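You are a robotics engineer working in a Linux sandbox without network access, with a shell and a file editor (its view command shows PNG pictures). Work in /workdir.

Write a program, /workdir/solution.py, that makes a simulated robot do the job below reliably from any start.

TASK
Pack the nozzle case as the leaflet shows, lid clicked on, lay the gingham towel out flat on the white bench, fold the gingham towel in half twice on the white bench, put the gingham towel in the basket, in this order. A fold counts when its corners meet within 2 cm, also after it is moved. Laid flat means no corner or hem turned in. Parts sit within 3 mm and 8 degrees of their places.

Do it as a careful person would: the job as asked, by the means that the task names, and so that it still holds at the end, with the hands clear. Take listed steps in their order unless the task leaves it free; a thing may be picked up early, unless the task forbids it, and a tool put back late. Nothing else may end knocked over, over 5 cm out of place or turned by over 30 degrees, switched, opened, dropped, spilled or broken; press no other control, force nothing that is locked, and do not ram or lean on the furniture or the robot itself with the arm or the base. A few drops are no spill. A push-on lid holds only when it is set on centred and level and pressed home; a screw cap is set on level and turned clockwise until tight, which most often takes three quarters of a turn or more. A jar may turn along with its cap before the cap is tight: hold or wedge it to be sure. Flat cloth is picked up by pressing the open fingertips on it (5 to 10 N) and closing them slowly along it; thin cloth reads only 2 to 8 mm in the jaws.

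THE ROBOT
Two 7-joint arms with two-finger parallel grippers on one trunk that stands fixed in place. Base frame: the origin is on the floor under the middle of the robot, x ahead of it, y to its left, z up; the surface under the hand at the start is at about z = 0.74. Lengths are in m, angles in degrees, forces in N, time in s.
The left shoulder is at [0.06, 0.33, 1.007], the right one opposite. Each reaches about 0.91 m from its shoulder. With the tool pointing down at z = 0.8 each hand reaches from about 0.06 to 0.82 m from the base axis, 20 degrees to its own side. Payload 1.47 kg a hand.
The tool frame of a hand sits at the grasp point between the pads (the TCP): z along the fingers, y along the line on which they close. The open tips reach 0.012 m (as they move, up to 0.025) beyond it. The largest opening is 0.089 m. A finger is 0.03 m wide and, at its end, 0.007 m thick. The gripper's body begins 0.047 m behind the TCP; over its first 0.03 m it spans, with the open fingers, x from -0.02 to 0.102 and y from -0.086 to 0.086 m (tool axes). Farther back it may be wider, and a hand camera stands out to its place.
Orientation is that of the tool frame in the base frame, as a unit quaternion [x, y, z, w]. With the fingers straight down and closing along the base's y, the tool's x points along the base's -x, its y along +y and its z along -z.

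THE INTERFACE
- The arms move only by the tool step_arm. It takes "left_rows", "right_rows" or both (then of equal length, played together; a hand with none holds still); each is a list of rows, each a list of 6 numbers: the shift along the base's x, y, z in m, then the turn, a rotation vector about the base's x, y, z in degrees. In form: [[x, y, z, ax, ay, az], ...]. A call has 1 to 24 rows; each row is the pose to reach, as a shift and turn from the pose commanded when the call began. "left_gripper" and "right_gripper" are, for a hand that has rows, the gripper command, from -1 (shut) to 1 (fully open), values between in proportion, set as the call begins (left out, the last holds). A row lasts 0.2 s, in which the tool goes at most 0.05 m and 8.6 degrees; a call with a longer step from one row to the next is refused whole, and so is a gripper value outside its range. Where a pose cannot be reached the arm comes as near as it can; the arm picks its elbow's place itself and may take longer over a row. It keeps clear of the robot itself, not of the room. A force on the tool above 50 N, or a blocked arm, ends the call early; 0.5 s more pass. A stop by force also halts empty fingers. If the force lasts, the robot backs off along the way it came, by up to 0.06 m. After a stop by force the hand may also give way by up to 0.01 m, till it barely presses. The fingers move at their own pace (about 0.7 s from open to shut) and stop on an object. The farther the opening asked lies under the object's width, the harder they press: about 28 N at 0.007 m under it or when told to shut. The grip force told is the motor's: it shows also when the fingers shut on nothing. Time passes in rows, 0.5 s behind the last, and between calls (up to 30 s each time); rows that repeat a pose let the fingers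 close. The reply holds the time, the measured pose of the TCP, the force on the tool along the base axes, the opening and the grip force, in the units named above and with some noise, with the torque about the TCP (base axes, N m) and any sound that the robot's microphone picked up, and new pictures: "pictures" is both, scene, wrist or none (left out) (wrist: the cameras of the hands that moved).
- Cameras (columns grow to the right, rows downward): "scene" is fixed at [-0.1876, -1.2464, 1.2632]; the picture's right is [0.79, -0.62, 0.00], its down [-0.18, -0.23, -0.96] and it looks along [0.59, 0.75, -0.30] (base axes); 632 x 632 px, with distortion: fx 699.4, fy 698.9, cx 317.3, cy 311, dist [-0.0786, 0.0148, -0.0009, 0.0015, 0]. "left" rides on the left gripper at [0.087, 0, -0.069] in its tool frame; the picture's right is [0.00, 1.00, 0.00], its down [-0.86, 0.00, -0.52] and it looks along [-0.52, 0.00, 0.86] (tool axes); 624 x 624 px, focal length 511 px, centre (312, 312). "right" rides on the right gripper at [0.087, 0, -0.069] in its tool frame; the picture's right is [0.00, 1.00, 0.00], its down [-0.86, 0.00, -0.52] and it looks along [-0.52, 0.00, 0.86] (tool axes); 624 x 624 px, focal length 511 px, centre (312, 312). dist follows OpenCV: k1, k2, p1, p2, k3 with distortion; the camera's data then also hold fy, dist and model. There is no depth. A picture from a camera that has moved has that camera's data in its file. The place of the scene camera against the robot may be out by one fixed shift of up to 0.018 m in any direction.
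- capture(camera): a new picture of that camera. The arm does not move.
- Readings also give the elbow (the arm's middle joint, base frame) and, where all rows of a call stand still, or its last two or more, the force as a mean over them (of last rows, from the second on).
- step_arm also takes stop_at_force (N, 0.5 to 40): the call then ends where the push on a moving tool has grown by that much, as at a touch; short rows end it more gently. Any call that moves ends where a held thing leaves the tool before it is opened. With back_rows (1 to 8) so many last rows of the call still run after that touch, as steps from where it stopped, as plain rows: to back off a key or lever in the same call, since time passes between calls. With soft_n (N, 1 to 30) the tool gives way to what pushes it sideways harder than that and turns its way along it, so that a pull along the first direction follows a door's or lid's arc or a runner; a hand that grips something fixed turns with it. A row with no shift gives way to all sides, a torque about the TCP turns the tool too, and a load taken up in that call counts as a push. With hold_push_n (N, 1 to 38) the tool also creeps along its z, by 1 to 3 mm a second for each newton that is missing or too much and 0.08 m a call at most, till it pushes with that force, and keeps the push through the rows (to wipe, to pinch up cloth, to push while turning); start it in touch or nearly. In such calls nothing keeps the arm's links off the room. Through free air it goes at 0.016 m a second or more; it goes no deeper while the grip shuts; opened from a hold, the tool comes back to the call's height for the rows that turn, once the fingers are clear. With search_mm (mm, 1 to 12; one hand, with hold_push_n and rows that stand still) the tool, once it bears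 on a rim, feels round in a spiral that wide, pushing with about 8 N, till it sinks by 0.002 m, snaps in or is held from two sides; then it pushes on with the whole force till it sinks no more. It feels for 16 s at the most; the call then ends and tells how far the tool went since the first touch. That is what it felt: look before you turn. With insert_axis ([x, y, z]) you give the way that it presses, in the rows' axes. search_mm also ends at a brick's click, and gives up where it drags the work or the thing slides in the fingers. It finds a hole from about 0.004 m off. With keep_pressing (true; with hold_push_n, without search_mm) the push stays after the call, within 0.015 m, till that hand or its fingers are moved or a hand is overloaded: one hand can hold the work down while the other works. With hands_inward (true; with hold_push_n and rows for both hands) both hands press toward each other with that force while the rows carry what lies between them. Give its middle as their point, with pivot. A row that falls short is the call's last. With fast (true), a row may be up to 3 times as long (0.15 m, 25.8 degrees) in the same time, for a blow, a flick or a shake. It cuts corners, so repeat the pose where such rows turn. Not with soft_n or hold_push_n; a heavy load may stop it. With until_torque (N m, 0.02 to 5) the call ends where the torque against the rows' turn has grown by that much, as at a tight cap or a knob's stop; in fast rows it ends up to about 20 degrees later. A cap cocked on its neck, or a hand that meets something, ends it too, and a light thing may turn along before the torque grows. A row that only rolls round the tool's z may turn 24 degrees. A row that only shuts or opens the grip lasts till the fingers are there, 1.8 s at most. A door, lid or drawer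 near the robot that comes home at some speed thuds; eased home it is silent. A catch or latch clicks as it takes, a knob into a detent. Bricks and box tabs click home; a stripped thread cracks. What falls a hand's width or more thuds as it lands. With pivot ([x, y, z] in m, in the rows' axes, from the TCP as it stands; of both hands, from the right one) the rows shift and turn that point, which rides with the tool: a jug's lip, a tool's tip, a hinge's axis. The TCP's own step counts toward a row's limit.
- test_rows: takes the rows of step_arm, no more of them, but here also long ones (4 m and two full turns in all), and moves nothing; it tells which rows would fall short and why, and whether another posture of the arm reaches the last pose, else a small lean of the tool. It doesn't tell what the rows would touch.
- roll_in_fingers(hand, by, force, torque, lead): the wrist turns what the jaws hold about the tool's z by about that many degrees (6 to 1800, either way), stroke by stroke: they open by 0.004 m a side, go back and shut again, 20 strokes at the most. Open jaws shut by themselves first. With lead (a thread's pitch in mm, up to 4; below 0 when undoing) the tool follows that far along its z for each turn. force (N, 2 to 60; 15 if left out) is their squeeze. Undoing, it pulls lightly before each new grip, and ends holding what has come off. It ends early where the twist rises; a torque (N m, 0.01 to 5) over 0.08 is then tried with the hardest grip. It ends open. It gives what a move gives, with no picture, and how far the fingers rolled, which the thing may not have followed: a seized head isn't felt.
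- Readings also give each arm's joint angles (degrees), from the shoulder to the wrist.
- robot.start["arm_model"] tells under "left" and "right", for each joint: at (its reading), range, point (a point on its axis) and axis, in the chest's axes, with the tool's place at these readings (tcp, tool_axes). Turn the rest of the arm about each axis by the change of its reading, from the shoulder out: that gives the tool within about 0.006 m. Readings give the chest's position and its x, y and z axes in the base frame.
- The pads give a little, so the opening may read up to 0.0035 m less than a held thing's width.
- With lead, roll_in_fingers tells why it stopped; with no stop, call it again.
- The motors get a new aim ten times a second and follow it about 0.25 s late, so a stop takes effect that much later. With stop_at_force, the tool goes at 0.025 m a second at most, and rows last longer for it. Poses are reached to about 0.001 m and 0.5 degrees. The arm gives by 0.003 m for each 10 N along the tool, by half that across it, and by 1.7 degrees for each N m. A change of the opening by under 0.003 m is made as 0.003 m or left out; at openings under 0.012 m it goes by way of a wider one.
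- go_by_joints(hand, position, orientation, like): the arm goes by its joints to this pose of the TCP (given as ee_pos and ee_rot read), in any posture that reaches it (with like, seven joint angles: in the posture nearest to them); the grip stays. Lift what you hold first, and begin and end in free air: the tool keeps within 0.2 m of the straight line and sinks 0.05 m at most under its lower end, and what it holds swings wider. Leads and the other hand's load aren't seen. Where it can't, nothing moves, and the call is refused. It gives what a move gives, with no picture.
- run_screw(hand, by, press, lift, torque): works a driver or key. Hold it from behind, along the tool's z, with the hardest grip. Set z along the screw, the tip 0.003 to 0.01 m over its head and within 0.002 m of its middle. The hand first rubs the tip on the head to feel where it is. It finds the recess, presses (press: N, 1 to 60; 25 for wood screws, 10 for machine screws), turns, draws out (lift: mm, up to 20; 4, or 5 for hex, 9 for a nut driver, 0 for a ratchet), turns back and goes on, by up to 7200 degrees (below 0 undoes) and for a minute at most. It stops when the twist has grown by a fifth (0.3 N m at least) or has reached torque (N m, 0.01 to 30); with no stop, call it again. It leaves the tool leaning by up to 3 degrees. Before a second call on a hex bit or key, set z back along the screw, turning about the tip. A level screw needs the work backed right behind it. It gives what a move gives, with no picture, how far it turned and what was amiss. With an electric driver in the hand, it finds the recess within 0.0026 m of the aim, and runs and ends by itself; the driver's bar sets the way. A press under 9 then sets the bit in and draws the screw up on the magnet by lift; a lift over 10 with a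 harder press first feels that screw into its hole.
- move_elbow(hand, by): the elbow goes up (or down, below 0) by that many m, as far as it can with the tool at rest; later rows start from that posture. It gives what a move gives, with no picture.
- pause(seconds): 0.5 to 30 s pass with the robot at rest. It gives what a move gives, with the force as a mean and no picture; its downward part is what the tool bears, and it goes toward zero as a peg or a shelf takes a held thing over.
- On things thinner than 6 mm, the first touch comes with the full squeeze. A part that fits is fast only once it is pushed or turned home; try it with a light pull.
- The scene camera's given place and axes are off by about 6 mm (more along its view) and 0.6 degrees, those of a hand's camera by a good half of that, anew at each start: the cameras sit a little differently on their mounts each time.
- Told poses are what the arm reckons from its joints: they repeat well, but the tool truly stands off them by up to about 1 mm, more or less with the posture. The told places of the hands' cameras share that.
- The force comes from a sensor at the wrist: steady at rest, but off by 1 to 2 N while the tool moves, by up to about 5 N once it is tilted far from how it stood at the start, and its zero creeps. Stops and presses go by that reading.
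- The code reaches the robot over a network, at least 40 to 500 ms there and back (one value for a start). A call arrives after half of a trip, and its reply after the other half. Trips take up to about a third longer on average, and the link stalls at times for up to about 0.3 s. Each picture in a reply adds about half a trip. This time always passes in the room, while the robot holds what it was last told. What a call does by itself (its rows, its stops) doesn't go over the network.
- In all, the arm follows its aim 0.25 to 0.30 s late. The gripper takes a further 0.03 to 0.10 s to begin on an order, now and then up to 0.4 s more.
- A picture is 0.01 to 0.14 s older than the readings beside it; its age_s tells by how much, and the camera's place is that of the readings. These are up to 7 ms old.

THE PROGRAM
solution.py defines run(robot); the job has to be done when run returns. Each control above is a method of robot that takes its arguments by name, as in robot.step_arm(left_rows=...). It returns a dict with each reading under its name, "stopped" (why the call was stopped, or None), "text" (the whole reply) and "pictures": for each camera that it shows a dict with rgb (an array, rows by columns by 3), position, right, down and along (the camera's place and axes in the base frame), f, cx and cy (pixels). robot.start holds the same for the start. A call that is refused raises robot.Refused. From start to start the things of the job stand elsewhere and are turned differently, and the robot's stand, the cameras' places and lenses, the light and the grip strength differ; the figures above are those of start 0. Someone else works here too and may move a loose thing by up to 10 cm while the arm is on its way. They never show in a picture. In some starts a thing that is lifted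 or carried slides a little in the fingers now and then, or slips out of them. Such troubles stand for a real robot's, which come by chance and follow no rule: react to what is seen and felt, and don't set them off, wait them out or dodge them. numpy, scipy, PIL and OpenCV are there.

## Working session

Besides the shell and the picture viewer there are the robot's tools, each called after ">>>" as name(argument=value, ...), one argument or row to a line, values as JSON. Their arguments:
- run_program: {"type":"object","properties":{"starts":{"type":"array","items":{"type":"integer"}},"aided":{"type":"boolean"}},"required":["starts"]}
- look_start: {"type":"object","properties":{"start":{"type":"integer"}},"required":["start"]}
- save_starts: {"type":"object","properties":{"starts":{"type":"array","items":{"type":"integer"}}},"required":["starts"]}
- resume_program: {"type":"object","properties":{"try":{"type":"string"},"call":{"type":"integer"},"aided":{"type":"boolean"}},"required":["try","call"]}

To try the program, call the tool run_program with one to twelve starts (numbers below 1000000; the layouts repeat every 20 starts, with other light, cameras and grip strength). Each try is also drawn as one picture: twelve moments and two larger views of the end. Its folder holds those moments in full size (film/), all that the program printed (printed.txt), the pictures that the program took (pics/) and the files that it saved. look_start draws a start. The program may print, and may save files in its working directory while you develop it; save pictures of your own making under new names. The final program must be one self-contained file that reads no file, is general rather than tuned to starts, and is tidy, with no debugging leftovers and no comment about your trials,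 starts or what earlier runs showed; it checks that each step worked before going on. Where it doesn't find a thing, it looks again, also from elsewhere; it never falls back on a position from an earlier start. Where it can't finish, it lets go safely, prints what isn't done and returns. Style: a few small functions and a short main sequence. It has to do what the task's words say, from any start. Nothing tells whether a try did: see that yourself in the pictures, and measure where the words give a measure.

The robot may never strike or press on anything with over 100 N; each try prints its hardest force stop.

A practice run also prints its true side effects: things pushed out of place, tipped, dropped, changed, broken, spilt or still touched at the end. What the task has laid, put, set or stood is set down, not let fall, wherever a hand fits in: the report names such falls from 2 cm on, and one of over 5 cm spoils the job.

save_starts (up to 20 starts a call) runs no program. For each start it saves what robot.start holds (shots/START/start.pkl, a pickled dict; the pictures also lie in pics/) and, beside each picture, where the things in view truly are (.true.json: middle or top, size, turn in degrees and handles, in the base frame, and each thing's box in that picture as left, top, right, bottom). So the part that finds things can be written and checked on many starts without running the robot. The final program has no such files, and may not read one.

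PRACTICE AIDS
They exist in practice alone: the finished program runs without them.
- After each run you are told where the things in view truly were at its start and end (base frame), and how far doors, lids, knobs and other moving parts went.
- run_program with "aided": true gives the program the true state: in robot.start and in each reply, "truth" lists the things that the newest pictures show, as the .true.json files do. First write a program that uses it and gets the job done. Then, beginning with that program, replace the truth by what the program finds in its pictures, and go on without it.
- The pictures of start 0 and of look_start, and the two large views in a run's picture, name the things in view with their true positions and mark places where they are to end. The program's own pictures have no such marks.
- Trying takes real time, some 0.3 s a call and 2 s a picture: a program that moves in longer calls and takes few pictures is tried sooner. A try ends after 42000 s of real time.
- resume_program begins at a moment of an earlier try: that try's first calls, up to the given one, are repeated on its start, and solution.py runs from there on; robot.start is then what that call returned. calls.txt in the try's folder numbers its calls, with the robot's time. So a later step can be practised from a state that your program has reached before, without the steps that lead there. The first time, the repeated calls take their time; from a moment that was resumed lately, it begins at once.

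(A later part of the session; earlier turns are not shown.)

```bash
cd /workdir && python3 sumf2.py 024 laid1 laid2 2>&1 | cut -c1-260; for d in runs/024_*; do echo "== $d"; grep -E "^(STEP|SETBACK|MISS|STATE|VAR)" $d/log.txt | cut -c1-130 | awk '{printf "%s | ", $0} END {print ""}' | sed 's/STATE //g; s/STEP //g' | cut -c1-1500; done
```

```text
901 '(60 40)' '(-1 1)' s5.2/2.4 laid1(-1 -8 -3)(-17 -25 -3) fold1(-1 -8 -3)(-17 -25 -3) s5.2/4.4 
    laid2 (2 -14 11)(9 6 11)(7 3 7)(-18 5 7) 28/28 z29 
    fold2 (2 -14 11)(9 6 11)(7 3 7)(-19 4 7) 28/28 z29 
    fold2 (2 -14 11)(9 6 11)(7 3 7)(-19 4 7) 28/28 z29 s5.2/4.4 s2.4 
    fold2 (0 -7 30)(10 3 26)(6 -3 13)(-14 7 12) 24/28 z33 SETBACK stow Setback('the towel does not lie folde 
    basket (0 -7 30)(10 3 26)(6 -3 13)(-14 7 12) 24/28 z33
902 '(68 30)' '(-1)' s2.3/2.3 laid1(2 3 1)(-1 7 6) fold1(2 3 1)(-1 7 6) s4.0/5.6 
    laid2 (4 5 1)(0 -2 1)(0 -6 12)(-4 3 18) 12/19 z33 MISS fold_again a pose was out of reach SETBACK fold_again Setback('a pose was out of reac 
    fold2miss (4 6 1)(-1 -2 1)(-1 -6 12)(-3 3 18) 13/19 z18 
    fold2miss (4 6 1)(-1 -2 1)(-1 -6 12)(-3 3 18) 13/19 z18 s4.0/5.6 s4.0 
    basket (1 2 6)(1 -2 7)(1 -4 18)(-2 4 23) 9/18 z23
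904 '(68 45)' '(-1)' s2.2/2.2 laid1(-3 -1 2)(-5 6 6) MISS fold_once stopped in row 5 (left hand): the a SETBACK fold_once Setback('stopped in row 5 (left  fold1miss(-3 -1 2)(-5 6 6) s5.6/4.8 
    laid2 (6 10 1)(0 -6 3)(0 -6 8)(-6 1 17) 17/22 z33 
    fold2 (6 10 1)(0 -6 2)(0 -5 8)(-6 1 17) 17/22 z17 
    fold2 (6 10 1)(0 -6 2)(0 -5 8)(-6 1 17) 17/22 z17 s5.6/4.8 s4.1 
    basket (4 6 6)(1 -6 9)(0 -4 14)(-5 4 19) 12/16 z22
906 '(60 15)' '(-1)' s2.9/2.3 MISS lay a pose was out of reach MISS fold_once a pose was out of reach SETBACK fold_once Setback('a pose was out of reach MISS lay a pose was out of reach SETBACK put_down Setback('a pose was out of reach' fold1missmissmiss(-11 -
907 '(68 30)' '(-1)' s2.5/2.9 laid1(-4 -8 -1)(-5 -6 -3) MISS fold_once a pose was out of reach SETBACK fold_once Setback('a pose was out of reach SETBACK put_down Setback('a pose was out of reach'
911 '(68 45)' '(-1 1)' s2.5/2.9 laid1(0 -9 -3)(-8 -23 -7) fold1(0 -9 -3)(-8 -23 -7) s5.0/4.7 
    laid2 (2 -17 23)(14 4 22)(-6 17 12)(-10 -4 19) 35/37 z34 MISS fold_again a pose was out of reach SETBACK fold_again Setback('a pose was out of reac 
    fold2miss (2 -18 22)(14 4 22)(-6 17 12)(-10 -4 18) 36/37 z22 
    fold2miss (2 -18 22)(14 4 22)(-6 17 12)(-10 -4 18) 36/37 z22 MISS take_crease missed the crease 
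    fold2missmiss (2 -17 22)(14 5 22)(-6 17 12)(-10 -4 18) 35/36 z22 MISS take_crease missed the crease 
    fold2missmissmiss (3 -17 22)(13 4 22)(-5 17 12)(-11 -4 17) 35/36 z22 MISS take_crease missed the crease 
    fold2missmissmissmiss (3 -17 22)(13 4 22)(-5 17 12)(-11 -4 17) 35/36 z22 MISS take_crease missed the crease SETBACK stow Setback('the towel does not come alon 
    fold2missmissmissmissmiss (3 -17 22)(13 4 22)(-5 17 12)(-11 -4 17) 35/36 z22 MISS take_crease missed the crease 
    fold2missmissmissmissmissmiss (3 -17 21)(13 4 22)(-5 17 12)(-11 -4 17) 35/36 z22 MISS take_crease missed the crease 
    fold2missmissmissmissmissmissmiss (3 -17 20)(13 5 22)(-5 17 12)(-11 -4 16) 35/36 z22 s5.0/4.7 s2.5 
    fold2missmissmissmissmissmissmiss (6 0 65)(24 0 39)(-20 -4 53)(-9 4 60) 44/46 z65 SETBACK stow Setback('the towel does not lie folde
912 '(68 30)' '(-1 1)' s2.3/2.3 laid1(1 2 2)(-3 3 10) fold1(2 2 2)(-3 3 9) s6.0/4.0 
    laid2 (3 6 1)(-3 -2 5)(1 -6 7)(-2 2 19) 13/19 z36 
    fold2 (3 7 1)(-3 -2 5)(1 -6 7)(-2 2 19) 13/19 z19 
    fold2 (3 7 1)(-3 -2 5)(1 -6 7)(-2 2 19) 13/19 z19 s6.0/4.0 s4.4 
    basket (2 1 6)(-2 -2 10)(2 -3 15)(0 3 23) 6/17 z23
914 '(60 15)' '(-1 1)' s2.6/2.6 laid1(-2 -4 -3)(0 -4 -14) fold1(-2 -4 -3)(0 -4 -14) s4.8/4.8 
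    laid2 (0 -8 7)(4 0 9)(0 10 2)(-2 -4 5) 18/19 z27 
    fold2 (0 -8 7)(4 1 9)(0 10 2)(-2 -3 5) 18/19 z15 
    fold2 (0 -8 7)(4 1 9)(0 10 2)(-2 -3 5) 18/19 z15 s4.8/4.8 s3.8 
    basket (2 -2 17)(5 4 17)(-5 -2 8)(-1 0 15) 12/15 z20
916 '(60 40)' '(-1)' s2.3/2.3 laid1(-2 1 2)(-5 2 9) fold1(-2 1 2)(-5 2 9) s4.4/4.4 
    laid2 (50 -8 2)(-64 60 1)(-30 -41 5)(44 -11 6) 132/132 z37 
    fold2 (50 -8 2)(-63 60 1)(-29 -41 6)(43 -11 7) 132/132 z37 
    fold2 (50 -8 2)(-63 60 1)(-29 -41 6)(43 -11 7) 132/132 z37 s4.4/4.4 s2.0 
    fold2 (63 28 6)(-36 11 13)(-77 -72 1)(51 32 16) 172/172 z68 SETBACK stow Setback('the towel does not lie folde 
    fold2 (63 28 6)(-36 11 13)(-77 -72 1)(51 32 16) 172/172 z68 SETBACK stow Setback('the towel does not lie folde
918 '(60 40)' '(-1 1)' s2.4/2.4 MISS lay stopped in row 12 (left hand): the arm wa MISS fold_once stopped in row 12 (left hand): the  SETBACK fold_once Setback("stopped in row 12 (left SETBACK put_down Setback('a pose was out of reach'
== runs/024_start901
VAR {'lean2': '(60 40)', 'uncurl': '(-1 1)'} | pack_nozzles 0.0 | close_lid 173.4 | flatten 216.0 | start [281, 159, 315, 31] [13, 11, 7, 15] 0.212 | spreadf1 [467, 299, 411, 317] [4, 8, 7, 7] 0.908 | spreadn1 [483, 291, 470, 298] [2, 2, 6, 2] 0.955 | wiped [472, 294, 470, 301] [2, 2, 6, 3] 0.947 | flat [473, 290, 466, 296] [2, 3, 6, 6] 0.948 | spreadn-1 [477, 308, 465, 302] [4, 4, 3, 11] 0.994 | wiped [477, 310, 467, 313] [4, 4, 4, 6] 1.002 | wiped [477, 309, 468, 309] [5, 4, 4, 7] 1.001 | flat [470, 307, 463, 300] [4, 3, 5, 14] 0.985 | flat [471, 307, 461, 300] [3, 3, 4, 14] 0.985 | fold_once 479.7 | fold1 [313, 235, 319, 236] [3, 1, 4, 4] 0.512 | fold_again 528.6 | fold2 [162, 227, 164, 234] [3, 8, 6, 10] 0.270 | stow 569.6 | fold2 [162, 226, 166, 234] [3, 9, 6, 10] 0.271 | fold2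 [63, 240, 73, 240] [8, 13, 6, 6] 0.129 | SETBACK stow Setback('the towel does not lie folded on the bench or in the basket') | stow 619.6 | basket [157, 234, 104, 235] | 
== runs/024_start902
VAR {'lean2': '(68 30)', 'uncurl': '(-1)'} | pack_nozzles 0.0 | close_lid 173.3 | flatten 218.7 | start [283, 158, 317, 30] [13, 11, 8, 14] 0.212 | spreadf1 [470, 306, 438, 315] [3, 7, 5, 5] 0.950 | spreadn1 [474, 294, 472, 312] [5, 11, 6, 3] 0.998 | wiped [468, 310, 473, 315] [3, 4, 5, 2] 1.001 | flat [469, 309, 467, 307] [3, 5, 5, 11] 0.999 | flat [470, 307, 467, 307] [3, 5, 5, 12] 0.998 | fold_once 363.1 | fold1 [311, 236, 314, 236] [3, 6, 6, 1] 0.507 | fold_again 406.1 | MISS fold_again a pose was out of reach | SETBACK fold_again Setback('a pose was out of reach') | put_down 439.7 | fold2miss [152, 237, 158, 236] [3, 6, 6, 1] 0.256 | stow 451.6 | fold2miss [153, 236, 157, 237] [3, 5, 7, 2] 0.257 | basket [149, 229, 158, 226] | 
== runs/024_start904
VAR {'lean2': '(68 45)', 'uncurl': '(-1)'} | pack_nozzles 0.0 | close_lid 177.8 | flatten 232.0 | start [279, 159, 315, 32] [13, 11, 7, 15] 0.211 | spreadf1 [466, 305, 403, 315] [4, 8, 12, 7] 0.916 | spreadn1 [475, 309, 472, 312] [5, 2, 6, 3] 0.999 | wiped [472, 308, 472, 316] [3, 2, 6, 3] 1.000 | flat [474, 305, 468, 309] [3, 1, 5, 11] 0.994 | flat [474, 306, 468, 309] [2, 1, 5, 11] 0.995 | fold_once 373.9 | MISS fold_once stopped in row 5 (left hand): the arm was blocked (forearm on something outside); the commanded pose is now the mea | SETBACK fold_once Setback('stopped in row 5 (left hand): the arm was blocked (forearm on something outside); the commanded pose is | put_down 413.9 | fold1miss [311, 235, 313, 236] [2, 5, 6, 2] 0.505 | fold_again 429.4 | fold2 [154, 234, 157, 237] [2, 6, 7, 1] 0.254 | stow 474.7 | fold2 [153, 237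, 158, 235] [3, 6, 6, 1] 0.255 | basket [149, 230, 160, 229] | 
== runs/024_start906
VAR {'lean2': '(60 15)', 'uncurl': '(-1)'} | pack_nozzles 0.0 | close_lid 189.2 | flatten 240.9 | start [280, 155, 316, 30] [13, 14, 7, 17] 0.212 | spreadf1 [465, 308, 467, 315] [2, 6, 6, 2] 0.988 | spreadn1 [475, 294, 477, 312] [5, 11, 5, 2] 1.003 | wiped [467, 309, 476, 316] [1, 6, 5, 1] 1.005 | flat [470, 307, 471, 310] [3, 6, 4, 5] 1.002 | flat [470, 306, 472, 310] [3, 6, 4, 6] 1.002 | fold_once 379.6 | MISS lay a pose was out of reach | MISS fold_once a pose was out of reach | SETBACK fold_once Setback('a pose was out of reach') | put_down 422.8 | MISS lay a pose was out of reach | SETBACK put_down Setback('a pose was out of reach') | fold1missmissmiss [323, 235, 307, 235] [2, 1, 9, 5] 0.510 | fold_again 442.0 | MISS fold_again a pose was out of reach | SETBACK fold_again Setback('a pose was out of reach') | put_down 466.8 | MISS lay a pose was out of reach | SETBACK put_down Setback('a pose was out of reach') | 
== runs/024_start907
VAR {'lean2': '(68 30)', 'uncurl': '(-1)'} | pack_nozzles 0.0 | close_lid 168.7 | flatten 215.2 | start [281, 156, 315, 31] [13, 11, 8, 15] 0.210 | spreadf1 [459, 230, 423, 314] [2, 19, 20, 2] 0.862 | spreadn1 [477, 291, 473, 308] [4, 3, 5, 3] 0.948 | spreadn-1 [477, 303, 464, 307] [2, 2, 6, 8] 0.991 | wiped [476, 308, 469, 312] [2, 2, 5, 8] 1.000 | wiped [476, 306, 467, 310] [3, 3, 5, 9] 0.998 | flat [475, 304, 462, 302] [2, 2, 5, 15] 0.987 | spreadn1 [476, 294, 470, 295] [5, 10, 4, 14] 0.990 | wiped [477, 309, 471, 304] [2, 2, 4, 14] 1.003 | wiped [476, 309, 470, 302] [3, 3, 4, 13] 1.001 | flat [475, 305, 464, 303] [2, 2, 4, 14] 0.989 | spreadn-1 [477, 304, 468, 309] [1, 4, 6, 8] 1.000 | wiped [477, 308, 476, 315] [2, 3, 3, 3] 1.006 | wiped [476, 308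, 474, 314] [3, 4, 5, 3] 1.007 | flat [476, 307, 470, 312] [2, 3, 4, 10] 1.006 | flat [476, 308, 469, 312] [2, 3, 4, 10] 1.007 | fold_once 609.3 | MISS fold_once a pose was out of reach | SETBACK fold_once Setback('a pose was out of reach') | put_down 646.3 | SETBACK put_down Setback('a pose was out of reach') | 
== runs/024_start910
VAR {'lean2': '(60 15)', 'uncurl': '(-1)'} | pack_nozzles 0.0 | close_lid 226.4 | flatten 279.6 | start [281, 159, 316, 32] [14, 11, 8, 15] 0.212 | spreadf1 [453, 301, 416, 317] [3, 15, 7, 5] 0.914 | spreadn1 [458, 298, 472, 315] [2, 17, 5, 3] 0.983 | wiped [465, 296, 441, 317] [2, 30, 9, 3] 0.968 | flat [464, 295, 443, 316] [2, 19, 8, 2] 0.964 | spreadn-1 [467, 300, 459, 304] [2, 15, 8, 9] 0.984 | wiped [465, 301, 464, 316] [2, 17, 6, 5] 0.998 | wiped [463, 301, 467, 315] [2, 19, 6, 4] 0.998 | flat [459, 300, 466, 316] [4, 16, 5, 8] 0.996 | spreadn1 [466, 302, 473, 310] [5, 14, 5, 4] 0.996 | wiped [449, 322, 475, 315] [3, 22, 5, 4] 1.009 | flat [464, 299, 459, 312] [3, 16, 9, 14] 0.998 | spreadn-1 [468, 294, 460, 314] [3, 15, 7, 9] 0.992 | wiped [463, 297, 474, 319] [2, 20, 7, 3] 1.003 | wiped [467, 297, 471, 301] [10, 20, 7, 3] 0.998 | flat [466, 298, 466, 297] [11, 16, 7, 14] 0.998 | SETBACK flatten Setback('the towel does not lie flat') | flatten 847.8 | spreadn1 [463, 296, 474, 307] [5, 13, 7, 8] 0.991 | spreadn1 [465, 297, 471, 307] [7, 16, 7, 9] 1.002 | wiped [465, 294, 472, 312] [4, 19, 7, 8] 1.007 | flat [465, 293, 464, 310] [3, 16, 7, 19] 1.002 | spreadn-1 [468, 294, 463, 306] [4, 14, 8, 9] 0.991 | wiped [464, 292, 472, 317] [4, 20, 5, 7] 1.005 | wiped [466, 294, 472, 304] [11, 20, 7, 5] 1.005 | flat [459, 294, 461, 310] [9, 17, 7, 15] 1.000 | spreadn1 [468, 298, 471, 297] [4, 15, 6, 8] 0.992 | wiped [465, 298, 472, 301] [1, 18, 7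, 7] 0.993 | flat [468, 296, 462, 29
== runs/024_start911
VAR {'lean2': '(68 45)', 'uncurl': '(-1 1)'} | pack_nozzles 0.0 | close_lid 186.4 | flatten 235.1 | start [281, 159, 315, 31] [13, 11, 8, 15] 0.211 | spreadf1 [456, 273, 396, 317] [3, 10, 11, 2] 0.873 | spreadn1 [469, 302, 471, 313] [3, 8, 6, 1] 0.994 | wiped [470, 308, 471, 316] [1, 4, 6, 2] 1.000 | flat [470, 307, 470, 315] [2, 4, 6, 2] 0.998 | flat [469, 307, 469, 316] [2, 4, 7, 1] 0.997 | fold_once 378.9 | fold1 [316, 235, 319, 230] [4, 1, 4, 8] 0.514 | fold_again 428.7 | MISS fold_again a pose was out of reach | SETBACK fold_again Setback('a pose was out of reach') | put_down 461.1 | fold2miss [161, 231, 166, 233] [5, 8, 7, 8] 0.271 | stow 471.5 | fold2miss [161, 230, 167, 233] [4, 8, 8, 8] 0.271 | MISS take_crease missed the crease | fold2missmiss [160, 230, 167, 232] [4, 8, 8, 8] 0.270 | MISS take_crease missed the crease | fold2missmissmiss [161, 230, 167, 232] [4, 7, 7, 9] 0.269 | MISS take_crease missed the crease | fold2missmissmissmiss [162, 231, 166, 232] [4, 7, 8, 8] 0.270 | MISS take_crease missed the crease | SETBACK stow Setback('the towel does not come along') | stow 583.9 | fold2missmissmissmissmiss [161, 231, 167, 232] [4, 7, 7, 8] 0.270 | MISS take_crease missed the crease | fold2missmissmissmissmissmiss [162, 230, 166, 232] [4, 7, 8, 8] 0.269 | MISS take_crease missed the crease | fold2missmissmissmissmissmissmiss [160, 230, 167, 232] [4, 8, 8, 8] 0.270 | fold2missmissmissmissmissmissmiss [1, 182, 42, 194] [0, 15, 15, 2] 0.034 | SETBACK stow Setback('the
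== runs/024_start912
VAR {'lean2': '(68 30)', 'uncurl': '(-1 1)'} | pack_nozzles 0.0 | close_lid 173.7 | flatten 221.8 | start [280, 158, 315, 30] [13, 11, 7, 16] 0.211 | spreadf1 [436, 256, 431, 313] [2, 11, 23, 4] 0.874 | spreadn1 [463, 303, 475, 311] [4, 8, 5, 2] 0.991 | wiped [465, 307, 474, 315] [2, 6, 5, 2] 0.994 | flat [466, 307, 470, 313] [3, 6, 4, 6] 0.999 | flat [467, 307, 470, 312] [3, 6, 4, 4] 0.998 | fold_once 377.9 | fold1 [313, 235, 317, 235] [2, 5, 5, 1] 0.508 | fold_again 427.3 | fold2 [152, 237, 157, 240] [3, 6, 5, 3] 0.257 | stow 470.0 | fold2 [156, 242, 160, 244] [3, 5, 5, 3] 0.267 | basket [150, 230, 157, 229] | 
== runs/024_start913
VAR {'lean2': '(68 45)', 'uncurl': '(-1 1)'} | pack_nozzles 0.0 | close_lid 190.2 | flatten 247.5 | start [281, 159, 316, 30] [12, 11, 8, 15] 0.212 | spreadf1 [465, 294, 419, 314] [4, 9, 2, 6] 0.906 | spreadn1 [463, 301, 473, 311] [4, 10, 5, 3] 0.992 | MISS iron stopped in row 2 (left hand): the arm was blocked (forearm on something outside); the commanded pose is now the measured | put_down 360.7 | SETBACK put_down Setback('stopped in row 1 (left hand): the arm was blocked (forearm on something outside); the commanded pose is  | SETBACK flatten Setback('stopped in row 1 (left hand): the arm was blocked (forearm on something outside); the commanded pose is n | flatten 366.1 | wipedmiss [467, 304, 475, 315] [2, 4, 5, 2] 0.995 | spreadn1 [466, 302, 475, 311] [4, 7, 5, 3] 0.995 | MISS iron stopped in row 2 (left hand): the arm was blocked (forearm on something outside); the commanded pose is now the measured | put_down 434.7 | SETBACK put_down Setback('stopped in row 2 (left hand): the arm was blocked (forearm on something outside); the commanded pose is  | SETBACK flatten Setback('stopped in row 2 (left hand): the arm was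 blocked (forearm on something outside); the commanded pose is n | 
== runs/024_start914
VAR {'lean2': '(60 15)', 'uncurl': '(-1 1)'} | pack_nozzles 0.0 | close_lid 211.6 | flatten 266.5 | start [280, 158, 317, 32] [13, 11, 7, 15] 0.212 | spreadf1 [456, 264, 397, 316] [2, 12, 16, 4] 0.874 | spreadn1 [473, 310, 473, 311] [5, 1, 6, 2] 1.001 | wiped [471, 311, 474, 317] [3, 1, 5, 2] 1.004 | flat [471, 308, 471, 311] [2, 2, 5, 7] 1.004 | flat [472, 308, 469, 310] [2, 2, 6, 7] 1.003 | fold_once 444.9 | fold1 [317, 235, 316, 235] [4, 1, 3, 5] 0.512 | fold_again 495.0 | fold2 [159, 235, 155, 238] [4, 1, 4, 9] 0.264 | stow 541.6 | fold2 [158, 236, 167, 227] [4, 2, 5, 9] 0.264 | basket [156, 233, 154, 231] | 
== runs/024_start916
VAR {'lean2': '(60 40)', 'uncurl': '(-1)'} | pack_nozzles 0.0 | close_lid 165.5 | flatten 212.0 | start [280, 159, 314, 32] [14, 10, 7, 15] 0.210 | spreadf1 [461, 269, 413, 311] [2, 10, 15, 3] 0.891 | spreadn1 [480, 292, 470, 300] [2, 3, 6, 2] 0.949 | spreadn-1 [474, 306, 468, 306] [2, 4, 4, 9] 0.994 | wiped [474, 308, 473, 317] [2, 4, 5, 2] 1.000 | flat [474, 304, 467, 311] [2, 4, 4, 6] 0.993 | flat [472, 302, 468, 313] [2, 4, 5, 6] 0.993 | fold_once 396.5 | fold1 [309, 234, 314, 235] [3, 6, 4, 2] 0.501 | fold_again 441.0 | fold2 [147, 265, 151, 236] [9, 15, 6, 1] 0.291 | stow 483.9 | fold2 [147, 265, 151, 236] [9, 14, 5, 1] 0.291 | fold2 [164, 175, 41, 250] [1, 30, 19, 0] 0.125 | SETBACK stow Setback('the towel does not lie folded on the bench or in the basket') | stow 528.6 | fold2 [166, 175, 40, 250] [1, 30, 20, 0] 0.124 | SETBACK stow Setback('the towel does not lie folded on the bench or in the basket') | 
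== runs/024_start918
VAR {'lean2': '(60 40)', 'uncurl': '(-1 1)'} | pack_nozzles 0.0 | close_lid 189.7 | flatten 241.0 | start [280, 154, 315, 31] [13, 14, 9, 17] 0.211 | spreadf1 [469, 250, 437, 280] [3, 9, 20, 5] 0.851 | spreadn1 [477, 293, 472, 310] [4, 10, 4, 1] 0.998 | wiped [470, 309, 474, 313] [2, 5, 4, 2] 1.005 | flat [469, 307, 468, 306] [7, 3, 6, 3] 0.992 | flat [469, 308, 468, 306] [7, 4, 5, 3] 0.993 | fold_once 419.3 | MISS lay stopped in row 12 (left hand): the arm was blocked (arm near the robot's body); the commanded pose is now the measured on | MISS fold_once stopped in row 12 (left hand): the arm was blocked (arm near the robot's body); the commanded pose is now the measu | SETBACK fold_once Setback("stopped in row 12 (left hand): the arm was blocked (arm near the robot's body); the commanded pose is n | put_down 451.6 | SETBACK put_down Setback('a pose was out of reach') | 
```

```bash
cd /workdir && for s in 906 907 918; do echo "== $s"; awk '/STEP fold_once/{p=1} p' runs/024_start$s/log.txt | grep -v "^  >" | cut -c1-250 | head -42 | tail -27; done
```

```text
== 906
     TRUE towel [[0.621, -0.057, 0.761], [0.631, -0.049, 0.773], [0.646, 0.26, 0.772], [0.622, 0.255, 0.762]] top 0.994 open 0.09
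    422.8 l[0.4415, 0.2286, 0.8747]y90 F[0.5, -0.1, -0.1] o2.9 e[0.03, 0.03, 1.0] r[0.4253, -0.0306, 0.859]y270 F[-0.5, 0.7, 0.1] o2.3 e[0.18, -0.33, 1.28]   
MISS lay a pose was out of reach
MISS fold_once a pose was out of reach
SETBACK fold_once Setback('a pose was out of reach')
STEP put_down 422.8
    425.5 l[0.6538, 0.2988, 1.0778]y90 F[-0.1, -0.1, -0.1] o2.9 e[0.24, 0.13, 1.14] r[0.6376, 0.0405, 1.0617]y270 F[-0.4, 0.5, -0.6] o2.3 e[0.25, -0.33, 1.24]   
    429.6 l[0.3679, 0.2979, 0.816]y90 F[0.3, -0.6, -0.5] o2.9 e[-0.0, 0.35, 1.3] r[0.3495, 0.0388, 0.798]y270 F[0.0, 1.1, -0.4] o2.3 e[0.25, -0.26, 1.23]   
MISS lay a pose was out of reach
SETBACK put_down Setback('a pose was out of reach')
    431.0 l[0.3681, 0.298, 0.8161]y90 F[0.5, 0.3, -0.3] o39.6 e[-0.0, 0.35, 1.3] r[0.3502, 0.0393, 0.7985]y270 F[-0.6, 0.2, -0.4] o39.6 e[0.25, -0.26, 1.23] w0.040  
    432.7 l[0.368, 0.2983, 0.8705]y90 F[0.6, -0.2, -0.3] o39.6 e[-0.08, 0.34, 1.27] r[0.3498, 0.0392, 0.8698]y270 F[-0.5, 0.4, -0.6] o39.6 e[0.2, -0.29, 1.27]   
    436.6 l[0.3695, 0.1691, 1.201]y180 F[0.2, -0.1, 0.1] o88.8 e[0.06, 0.14, 1.24] r[0.3997, -0.291, 0.92]y180 F[0.0, -0.2, 0.3] o88.8 e[0.09, -0.59, 1.16] w0.089  
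LOOK 042_left_overview t= 438.8 real=3253 mountq 0.86
     TRUE towel [[0.564, 0.019, 0.741], [0.575, 0.028, 0.745], [0.563, 0.34, 0.741], [0.556, 0.333, 0.741]] top 0.756 open 0.51
    442.0 l[0.4509, 0.319, 0.9505]y180 F[0.6, 0.0, 0.2] o88.8 e[0.2, 0.2, 1.23]   
STATE fold1missmissmiss [323, 235, 307, 235] [2, 1, 9, 5] 0.510
STEP fold_again 442.0
    445.2 l[0.5394, 0.2967, 0.8993]y181 F[0.4, 0.3, 0.0] o50.1 e[0.28, 0.21, 1.17] r[0.3542, 0.0506, 0.8995]y181 F[0.2, 0.3, 0.3] o50.1 e[0.26, -0.35, 1.23] w0.050  
    447.8 l[0.5394, 0.1789, 0.8496]y182 F[0.6, 0.4, 0.3] o50.1 e[0.27, 0.19, 1.17] r[0.352, 0.1729, 0.8498]y182 F[-0.5, 0.4, 0.0] o50.1 e[0.29, -0.24, 1.17] w0.050  
    450.2 l[0.5385, 0.1767, 0.8153]y182 F[0.6, 0.1, 0.0] o50.1 e[0.27, 0.18, 1.15] r[0.3486, 0.1738, 0.8164]y182 F[0.1, 0.2, 0.5] o50.1 e[0.3, -0.24, 1.16]   
    452.9 l[0.5383, 0.1779, 0.7699]y182 F[0.3, 0.3, 0.3] o50.1 e[0.28, 0.17, 1.12] r[0.3492, 0.1734, 0.7693]y182 F[-0.2, 0.1, 0.1] o50.1 e[0.3, -0.23, 1.14]  {'stop_at_force': 4} 
    454.3 l[0.5392, 0.1774, 0.7651]y182 F[-1.5, 0.5, 9.1] o50.4 e[0.28, 0.16, 1.12] r[0.3492, 0.1741, 0.7647]y182 F[-0.7, -1.3, 6.8] o50.4 e[0.3, -0.22, 1.14]  {'hold_push_n': 8} 
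    455.6 l[0.5399, 0.1771, 0.7668]y182 F[-0.1, 0.9, 9.3] o37.2 e[0.28, 0.16, 1.12] r[0.3495, 0.1748, 0.7665]y181 F[0.0, -0.1, 9.0] o36.0 e[0.3, -0.22, 1.14] w0.038 {'hold_push_n': 8} 
    457.0 l[0.5403, 0.1771, 0.7676]y182 F[0.4, 0.0, 7.3] o25.2 e[0.28, 0.16, 1.12] r[0.3496, 0.1754, 0.7671]y181 F[-0.1, 0.4, 7.2] o24.1 e[0.3, -0.22, 1.14] w0.026 {'hold_push_n': 8} 
    458.3 l[0.5399, 0.1775, 0.7677]y182 F[0.8, -0.3, 7.5] o14.0 e[0.28, 0.16, 1.12] r[0.3497, 0.1753, 0.7672]y181 F[-0.1, 0.1, 7.6] o13.3 e[0.3, -0.22, 1.14] w0.014 {'hold_push_n': 8} 
    464.3 l[0.5398, 0.1773, 0.7673]y182 F[-1.0, 0.8, 9.2] o5.6 e[0.28, 0.16, 1.12] r[0.3494, 0.1749, 0.767]y181 F[0.2, 0.6, 6.9] o4.4 e[0.3, -0.22, 1.14] w0.000 {'hold_push_n': 8} 
== 907
    617.9 l[0.5548, 0.117, 0.8493]y-5 F[-0.1, 0.9, 0.3] o40.0 e[0.2, 0.27, 1.26] r[0.2938, 0.1392, 0.8489]y175 F[0.0, 0.2, 0.0] o40.0 e[0.18, -0.23, 1.26] w0.040  
    619.9 l[0.5545, 0.118, 0.8157]y-5 F[-0.3, 0.3, 0.2] o40.0 e[0.21, 0.26, 1.25] r[0.2956, 0.1397, 0.8163]y175 F[0.2, -0.1, 0.0] o40.0 e[0.19, -0.22, 1.25]   
    622.5 l[0.5544, 0.1179, 0.7693]y-5 F[0.0, 0.5, 0.3] o40.0 e[0.23, 0.26, 1.24] r[0.2964, 0.1389, 0.7694]y175 F[0.3, 0.0, -0.1] o40.0 e[0.21, -0.2, 1.23]  {'stop_at_force': 4} 
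    623.7 l[0.5557, 0.1173, 0.765]y-5 F[-1.7, 1.2, 6.8] o40.0 e[0.24, 0.25, 1.24] r[0.2973, 0.1406, 0.765]y175 F[-0.1, -1.7, 8.1] o40.3 e[0.21, -0.2, 1.23]  {'hold_push_n': 8} 
    624.9 l[0.5571, 0.1172, 0.7659]y-5 F[-1.4, 1.0, 9.1] o26.3 e[0.24, 0.26, 1.23] r[0.2976, 0.1409, 0.7659]y175 F[0.3, -0.8, 8.4] o26.3 e[0.21, -0.2, 1.23] w0.028 {'hold_push_n': 8} 
    626.5 l[0.5573, 0.1177, 0.7661]y-5 F[0.2, 1.2, 8.7] o14.4 e[0.24, 0.25, 1.23] r[0.2976, 0.1408, 0.7661]y175 F[0.0, -0.6, 8.2] o14.8 e[0.21, -0.2, 1.23] w0.016 {'hold_push_n': 8} 
    632.3 l[0.557, 0.1173, 0.7655]y-5 F[-0.9, 0.6, 7.6] o2.5 e[0.24, 0.26, 1.24] r[0.2974, 0.1405, 0.7656]y175 F[0.5, -0.6, 8.3] o2.9 e[0.21, -0.2, 1.23] w0.000 {'hold_push_n': 8} 
SCENE 050_scene_pinched1
     TRUE towel [[0.29, 0.363, 0.741], [0.252, -0.078, 0.741], [0.565, -0.107, 0.741], [0.6, 0.329, 0.749]] top 0.757 open 0.94
    634.7 l[0.5525, 0.1297, 1.0097]y-0 F[-0.4, 0.6, -0.2] o2.5 e[0.16, 0.29, 1.28] r[0.2953, 0.1266, 1.0116]y180 F[0.4, -0.1, -0.4] o2.9 e[0.13, -0.26, 1.29]   
    638.1 l[0.4663, 0.1773, 1.0166]y90 F[-0.3, 0.7, 0.2] o2.5 e[0.07, 0.33, 1.3] r[0.4677, -0.0812, 1.0156]y270 F[0.0, 0.2, -0.2] o2.9 e[0.11, -0.3, 1.3]   
    640.7 l[0.5924, 0.1789, 1.0002]y90 F[0.1, 0.8, -0.3] o2.5 e[0.09, 0.32, 1.3] r[0.5924, -0.0808, 1.0008]y270 F[2.4, -0.9, -1.7] o2.9 e[0.12, -0.3, 1.3]   
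SCENE 051_scene_hang1
     TRUE towel [[0.606, -0.106, 0.761], [0.623, -0.1, 0.769], [0.618, 0.209, 0.771], [0.61, 0.203, 0.768]] top 0.995 open 0.09
    643.9 l[0.305, 0.1771, 0.7691]y90 F[-0.2, 0.8, -0.3] o2.5 e[0.08, 0.29, 1.3] r[0.3062, -0.0819, 0.7689]y270 F[2.8, -0.8, -1.5] o2.9 e[0.14, -0.26, 1.28]   
SCENE 052_scene_laid1
     TRUE towel [[0.546, -0.112, 0.741], [0.55, -0.104, 0.742], [0.546, 0.21, 0.744], [0.541, 0.204, 0.741]] top 0.763 open 0.5
    645.0 l[0.3064, 0.1778, 0.7695]y90 F[-0.3, 1.0, 0.4] o20.5 e[0.08, 0.29, 1.3] r[0.3064, -0.0818, 0.769]y270 F[2.8, -0.9, -1.6] o20.2 e[0.14, -0.26, 1.28] w0.020  
    646.3 l[0.2846, 0.1778, 0.8065]y90 F[-0.6, 0.7, 0.1] o20.5 e[-0.01, 0.35, 1.3] r[0.2856, -0.08, 0.8286]y270 F[2.1, -0.8, -1.6] o20.2 e[0.01, -0.31, 1.3]   
MISS fold_once a pose was out of reach
SETBACK fold_once Setback('a pose was out of reach')
STEP put_down 646.3
    647.7 l[0.2848, 0.1777, 0.8064]y91 F[-0.2, 0.9, 0.0] o40.3 e[-0.01, 0.35, 1.3] r[0.286, -0.08, 0.8288]y270 F[2.3, -0.9, -1.5] o40.0 e[0.01, -0.31, 1.3] w0.040  
    648.5 l[0.2847, 0.1778, 0.8063]y91 F[-0.3, 0.8, -0.4] o40.3 e[-0.01, 0.35, 1.29] r[0.2861, -0.0805, 0.8491]y270 F[2.3, -1.0, -1.6] o40.0 e[-0.02, -0.33, 1.29]   
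SETBACK put_down Setback('a pose was out of reach')
    649.3 l[0.2847, 0.1777, 0.8064]y90 F[-0.3, 0.8, -0.4] o40.3 e[-0.01, 0.35, 1.3] r[0.286, -0.0805, 0.8491]y270 F[2.3, -0.8, -1.6] o40.0 e[-0.02, -0.33, 1.29] w0.040  
    650.1 l[0.2847, 0.1778, 0.8064]y90 F[-0.3, 0.9, -0.2] o40.3 e[-0.01, 0.35, 1.3] r[0.286, -0.0806, 0.8595]y270 F[2.4, -0.9, -1.6] o40.0 e[-0.03, -0.34, 1.29]   
== 918
STEP fold_once 419.3
    426.0 l[0.5109, 0.2514, 0.8997]y-0 F[0.1, 0.1, 0.0] o40.0 e[0.12, 0.31, 1.3] r[0.2518, 0.0147, 0.9001]y179 F[0.3, 0.4, -0.2] o39.6 e[0.09, -0.34, 1.3] w0.040  
    427.4 l[0.5108, 0.1313, 0.8498]y-0 F[0.4, 0.4, -0.1] o40.0 e[0.15, 0.25, 1.28] r[0.2518, 0.1341, 0.8491]y179 F[0.2, 0.3, 0.1] o39.6 e[0.07, -0.2, 1.27] w0.040  
    429.6 l[0.5128, 0.1301, 0.8168]y-1 F[0.4, -0.2, 0.0] o40.0 e[0.17, 0.23, 1.27] r[0.2538, 0.132, 0.8171]y179 F[0.2, 0.5, 0.0] o39.6 e[0.07, -0.18, 1.26]   
    432.3 l[0.5112, 0.1306, 0.7686]y-0 F[0.0, 0.1, 0.1] o40.0 e[0.19, 0.22, 1.25] r[0.2543, 0.1321, 0.7694]y179 F[0.2, 0.3, 0.0] o39.6 e[0.07, -0.15, 1.25]  {'stop_at_force': 4} 
    433.7 l[0.5126, 0.1298, 0.766]y-0 F[-1.0, 0.3, 8.3] o40.5 e[0.19, 0.22, 1.25] r[0.2547, 0.1331, 0.7653]y179 F[0.1, -1.2, 8.9] o40.0 e[0.07, -0.15, 1.25]  {'hold_push_n': 8} 
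    435.0 l[0.5135, 0.13, 0.7669]y-0 F[-0.1, 1.0, 8.5] o28.4 e[0.19, 0.22, 1.25] r[0.2549, 0.1336, 0.7666]y179 F[0.0, 0.4, 6.9] o26.4 e[0.07, -0.15, 1.24] w0.028 {'hold_push_n': 8} 
    436.9 l[0.5129, 0.1292, 0.7671]y-0 F[0.5, 0.1, 6.9] o15.2 e[0.19, 0.22, 1.25] r[0.2543, 0.1342, 0.7665]y179 F[-0.2, 0.1, 8.5] o15.2 e[0.07, -0.15, 1.24] w0.016 {'hold_push_n': 8} 
    438.9 l[0.5129, 0.1295, 0.7666]y-0 F[-0.7, 0.6, 8.9] o2.4 e[0.19, 0.22, 1.25] r[0.2544, 0.1341, 0.766]y179 F[0.0, 0.9, 6.9] o2.4 e[0.07, -0.15, 1.25] w0.000 {'hold_push_n': 8} 
SCENE 040_scene_pinched1
     TRUE towel [[0.233, 0.355, 0.741], [0.223, -0.082, 0.742], [0.538, -0.087, 0.741], [0.544, 0.35, 0.742]] top 0.759 open 0.92
    441.6 l[0.5096, 0.1326, 1.0111]y-0 F[0.3, 0.1, -0.8] o2.4 e[0.12, 0.3, 1.3] r[0.2536, 0.1285, 1.0124]y180 F[0.3, 0.5, -0.7] o2.4 e[0.07, -0.26, 1.3]   
    445.2 l[0.4166, 0.1939, 1.0161]y90 F[0.2, 0.1, -0.4] o2.4 e[0.04, 0.39, 1.3] r[0.4173, -0.0634, 1.0152]y270 F[0.0, 0.6, -0.4] o2.4 e[0.12, -0.37, 1.3]   
    447.9 l[0.5429, 0.1931, 1.0003]y90 F[1.3, -1.0, 0.3] o2.4 e[0.04, 0.34, 1.3] r[0.5435, -0.0655, 1.0]y270 F[1.9, 0.5, 0.2] o2.4 e[0.1, -0.34, 1.3]   
SCENE 041_scene_hang1
     TRUE towel [[0.56, -0.091, 0.762], [0.572, -0.09, 0.773], [0.591, 0.222, 0.774], [0.56, 0.216, 0.761]] top 0.996 open 0.08
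    451.6 l[0.2684, 0.1942, 0.7748]y90 F[1.5, -0.6, 0.2] o2.4 e[0.04, 0.32, 1.3] r[0.2694, -0.064, 0.7751]y270 F[1.8, 0.5, 0.3] o2.4 e[0.05, -0.24, 1.29]   STOP stopped in row 12 (left hand): the arm was blocked (arm near the robot's body); the comma
MISS lay stopped in row 12 (left hand): the arm was blocked (arm near the robot's body); the commanded pose is now the measured one
MISS fold_once stopped in row 12 (left hand): the arm was blocked (arm near the robot's body); the commanded pose is now the measured one
SETBACK fold_once Setback("stopped in row 12 (left hand): the arm was blocked (arm near the robot's body); the commanded pose is now the measured one")
STEP put_down 451.6
    453.0 l[0.2683, 0.1935, 0.7754]y90 F[0.6, -1.3, 3.5] o39.2 e[0.04, 0.32, 1.3] r[0.2697, -0.0639, 0.7757]y270 F[2.2, 0.9, 2.7] o40.5 e[0.05, -0.24, 1.29] w0.040  
    453.9 l[0.2688, 0.1945, 0.777]y90 F[1.2, -0.5, 3.0] o39.2 e[0.04, 0.32, 1.3] r[0.2702, -0.0642, 0.8222]y270 F[2.4, 0.2, 0.4] o40.5 e[0.08, -0.31, 1.3]   
SETBACK put_down Setback('a pose was out of reach')
    454.9 l[0.2687, 0.1945, 0.7768]y90 F[1.6, -0.8, 2.8] o39.2 e[0.04, 0.32, 1.3] r[0.2702, -0.064, 0.8225]y270 F[2.0, 0.3, 0.3] o40.5 e[0.08, -0.3, 1.3] w0.040  
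    455.8 l[0.2686, 0.1945, 0.7768]y90 F[1.3, -0.1, 3.1] o39.2 e[0.04, 0.32, 1.3] r[0.2698, -0.0641, 0.8455]y270 F[2.1, 0.3, 0.2] o40.5 e[0.1, -0.34, 1.3]   
```

```bash
cd /workdir; cat t_fake.py | head -120
```

```text
# offline: kinematic stand-in for the robot, to catch plain errors and refused rows
import sys,os,pickle,numpy as np
os.makedirs('/tmp/fk_start0',exist_ok=True); os.chdir('/tmp/fk_start0')
exec(open('/workdir/solution.py').read())
LAY=pickle.load(open('/workdir/layouts.pkl','rb'))
class Fake:
    def __init__(s):
        s.start=dict(pickle.load(open('/workdir/shots/0/start.pkl','rb'))); s.start['pictures']={}; s.last=dict(s.start); s.notes=[]
    def step_arm(s,**k):
        l=dict(s.last); l['stopped']=None; l['text']=''
        for h in BOTH:
            if h+'_rows' in k:
                R=np.array(k[h+'_rows']); d=np.diff(np.vstack([np.zeros(6),R]),axis=0)
                assert np.linalg.norm(d[:,:3],axis=1).max()<=0.05 and np.linalg.norm(d[:,3:],axis=1).max()<=8.6,(h,np.abs(d).max(0))
                l[h+'_ee_pos']=(np.array(l[h+'_ee_pos'])+R[-1,:3]).tolist(); r=Rotation.from_rotvec(R[-1,3:],degrees=True)*Rotation.from_quat(l[h+'_ee_rot']); l[h+'_ee_rot']=r.as_quat().tolist()
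                if h+'_gripper' in k: l[h+'_opening']=max((k[h+'_gripper']+1)*WIDE/2,0.005)
                if k.get('hold_push_n') in (6,8,10) and k.get(h+'_gripper')==-1: s.notes.append(h[0]+'%.0f/%.0f/%.0f'%tuple(A.at(h)[3:]))
        l['time_s']+=0.2*len(R)+0.7; s.last=l; return l
    def move_elbow(s,**k): return s.last
    def capture(s,**k): return None
scene=lambda *a:None; corner_shift=weave_shift=edge_shift=lambda *a:np.zeros(2); Arms.view=lambda s,h:None; Arms.look=lambda s,h:None
def rect(x,y,dx,dy):
    c=np.array([[x,y+dy/2],[x,y-dy/2],[x+dx,y-dy/2],[x+dx,y+dy/2]])
    return Shape(np.vstack([np.linspace(c[k-1],c[k],50) for k in range(4)]),c,np.array([dy,dx,dy,dx]),np.zeros(4),dx*dy/TOWEL.prod())
for n in range(20):
    r=Fake(); A=Arms(r); l=LAY[n]; b=Bench(l['front']-0.005,(l['tray']+l['basket'])/2,abs(l['tray']-l['basket'])/2); f,m,h=b
    s=rect(f+.03,m,.312,.473); towel_shape=lambda v:s; V['side']=0
    survey(A,b); spread(A,b,rect(f+.15,m,.1,.28),NEAR,True); survey(A,b); centre(A,b,rect(f+.08,m,.3,.47)); spread(A,b,rect(f+.04,m,.3,.47),NEAR,False); survey(A,b)
    smooth(A,b,s,NEAR); survey(A,b); k=1 if m>0.04 else -1; fold_once(A,b,None,s); y=np.clip(.03+.04*k,m-.06,m+.06); survey(A,b)
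    _rel=release
    def release(a,g,w=0.028): r.notes.append('|'+' '.join('%.0f/%.0f'%tuple(A.at(h)[4:]) for h in g)); _rel(a,g,w)
    fold_again(A,b,None,rect(np.clip(.36,f+.06,f+.075)-.025,y,.237,.312)); survey(A,b)
    to_basket(A,take_crease(A,rect(f+.07,m-.05,.237,.156)),np.r_[f+.18,m+.39,5]); put_down(A,b); release=_rel
    print(n,'%.2f %.2f %.3f'%b,k,*r.notes[4:],round(A.last['time_s']))
```

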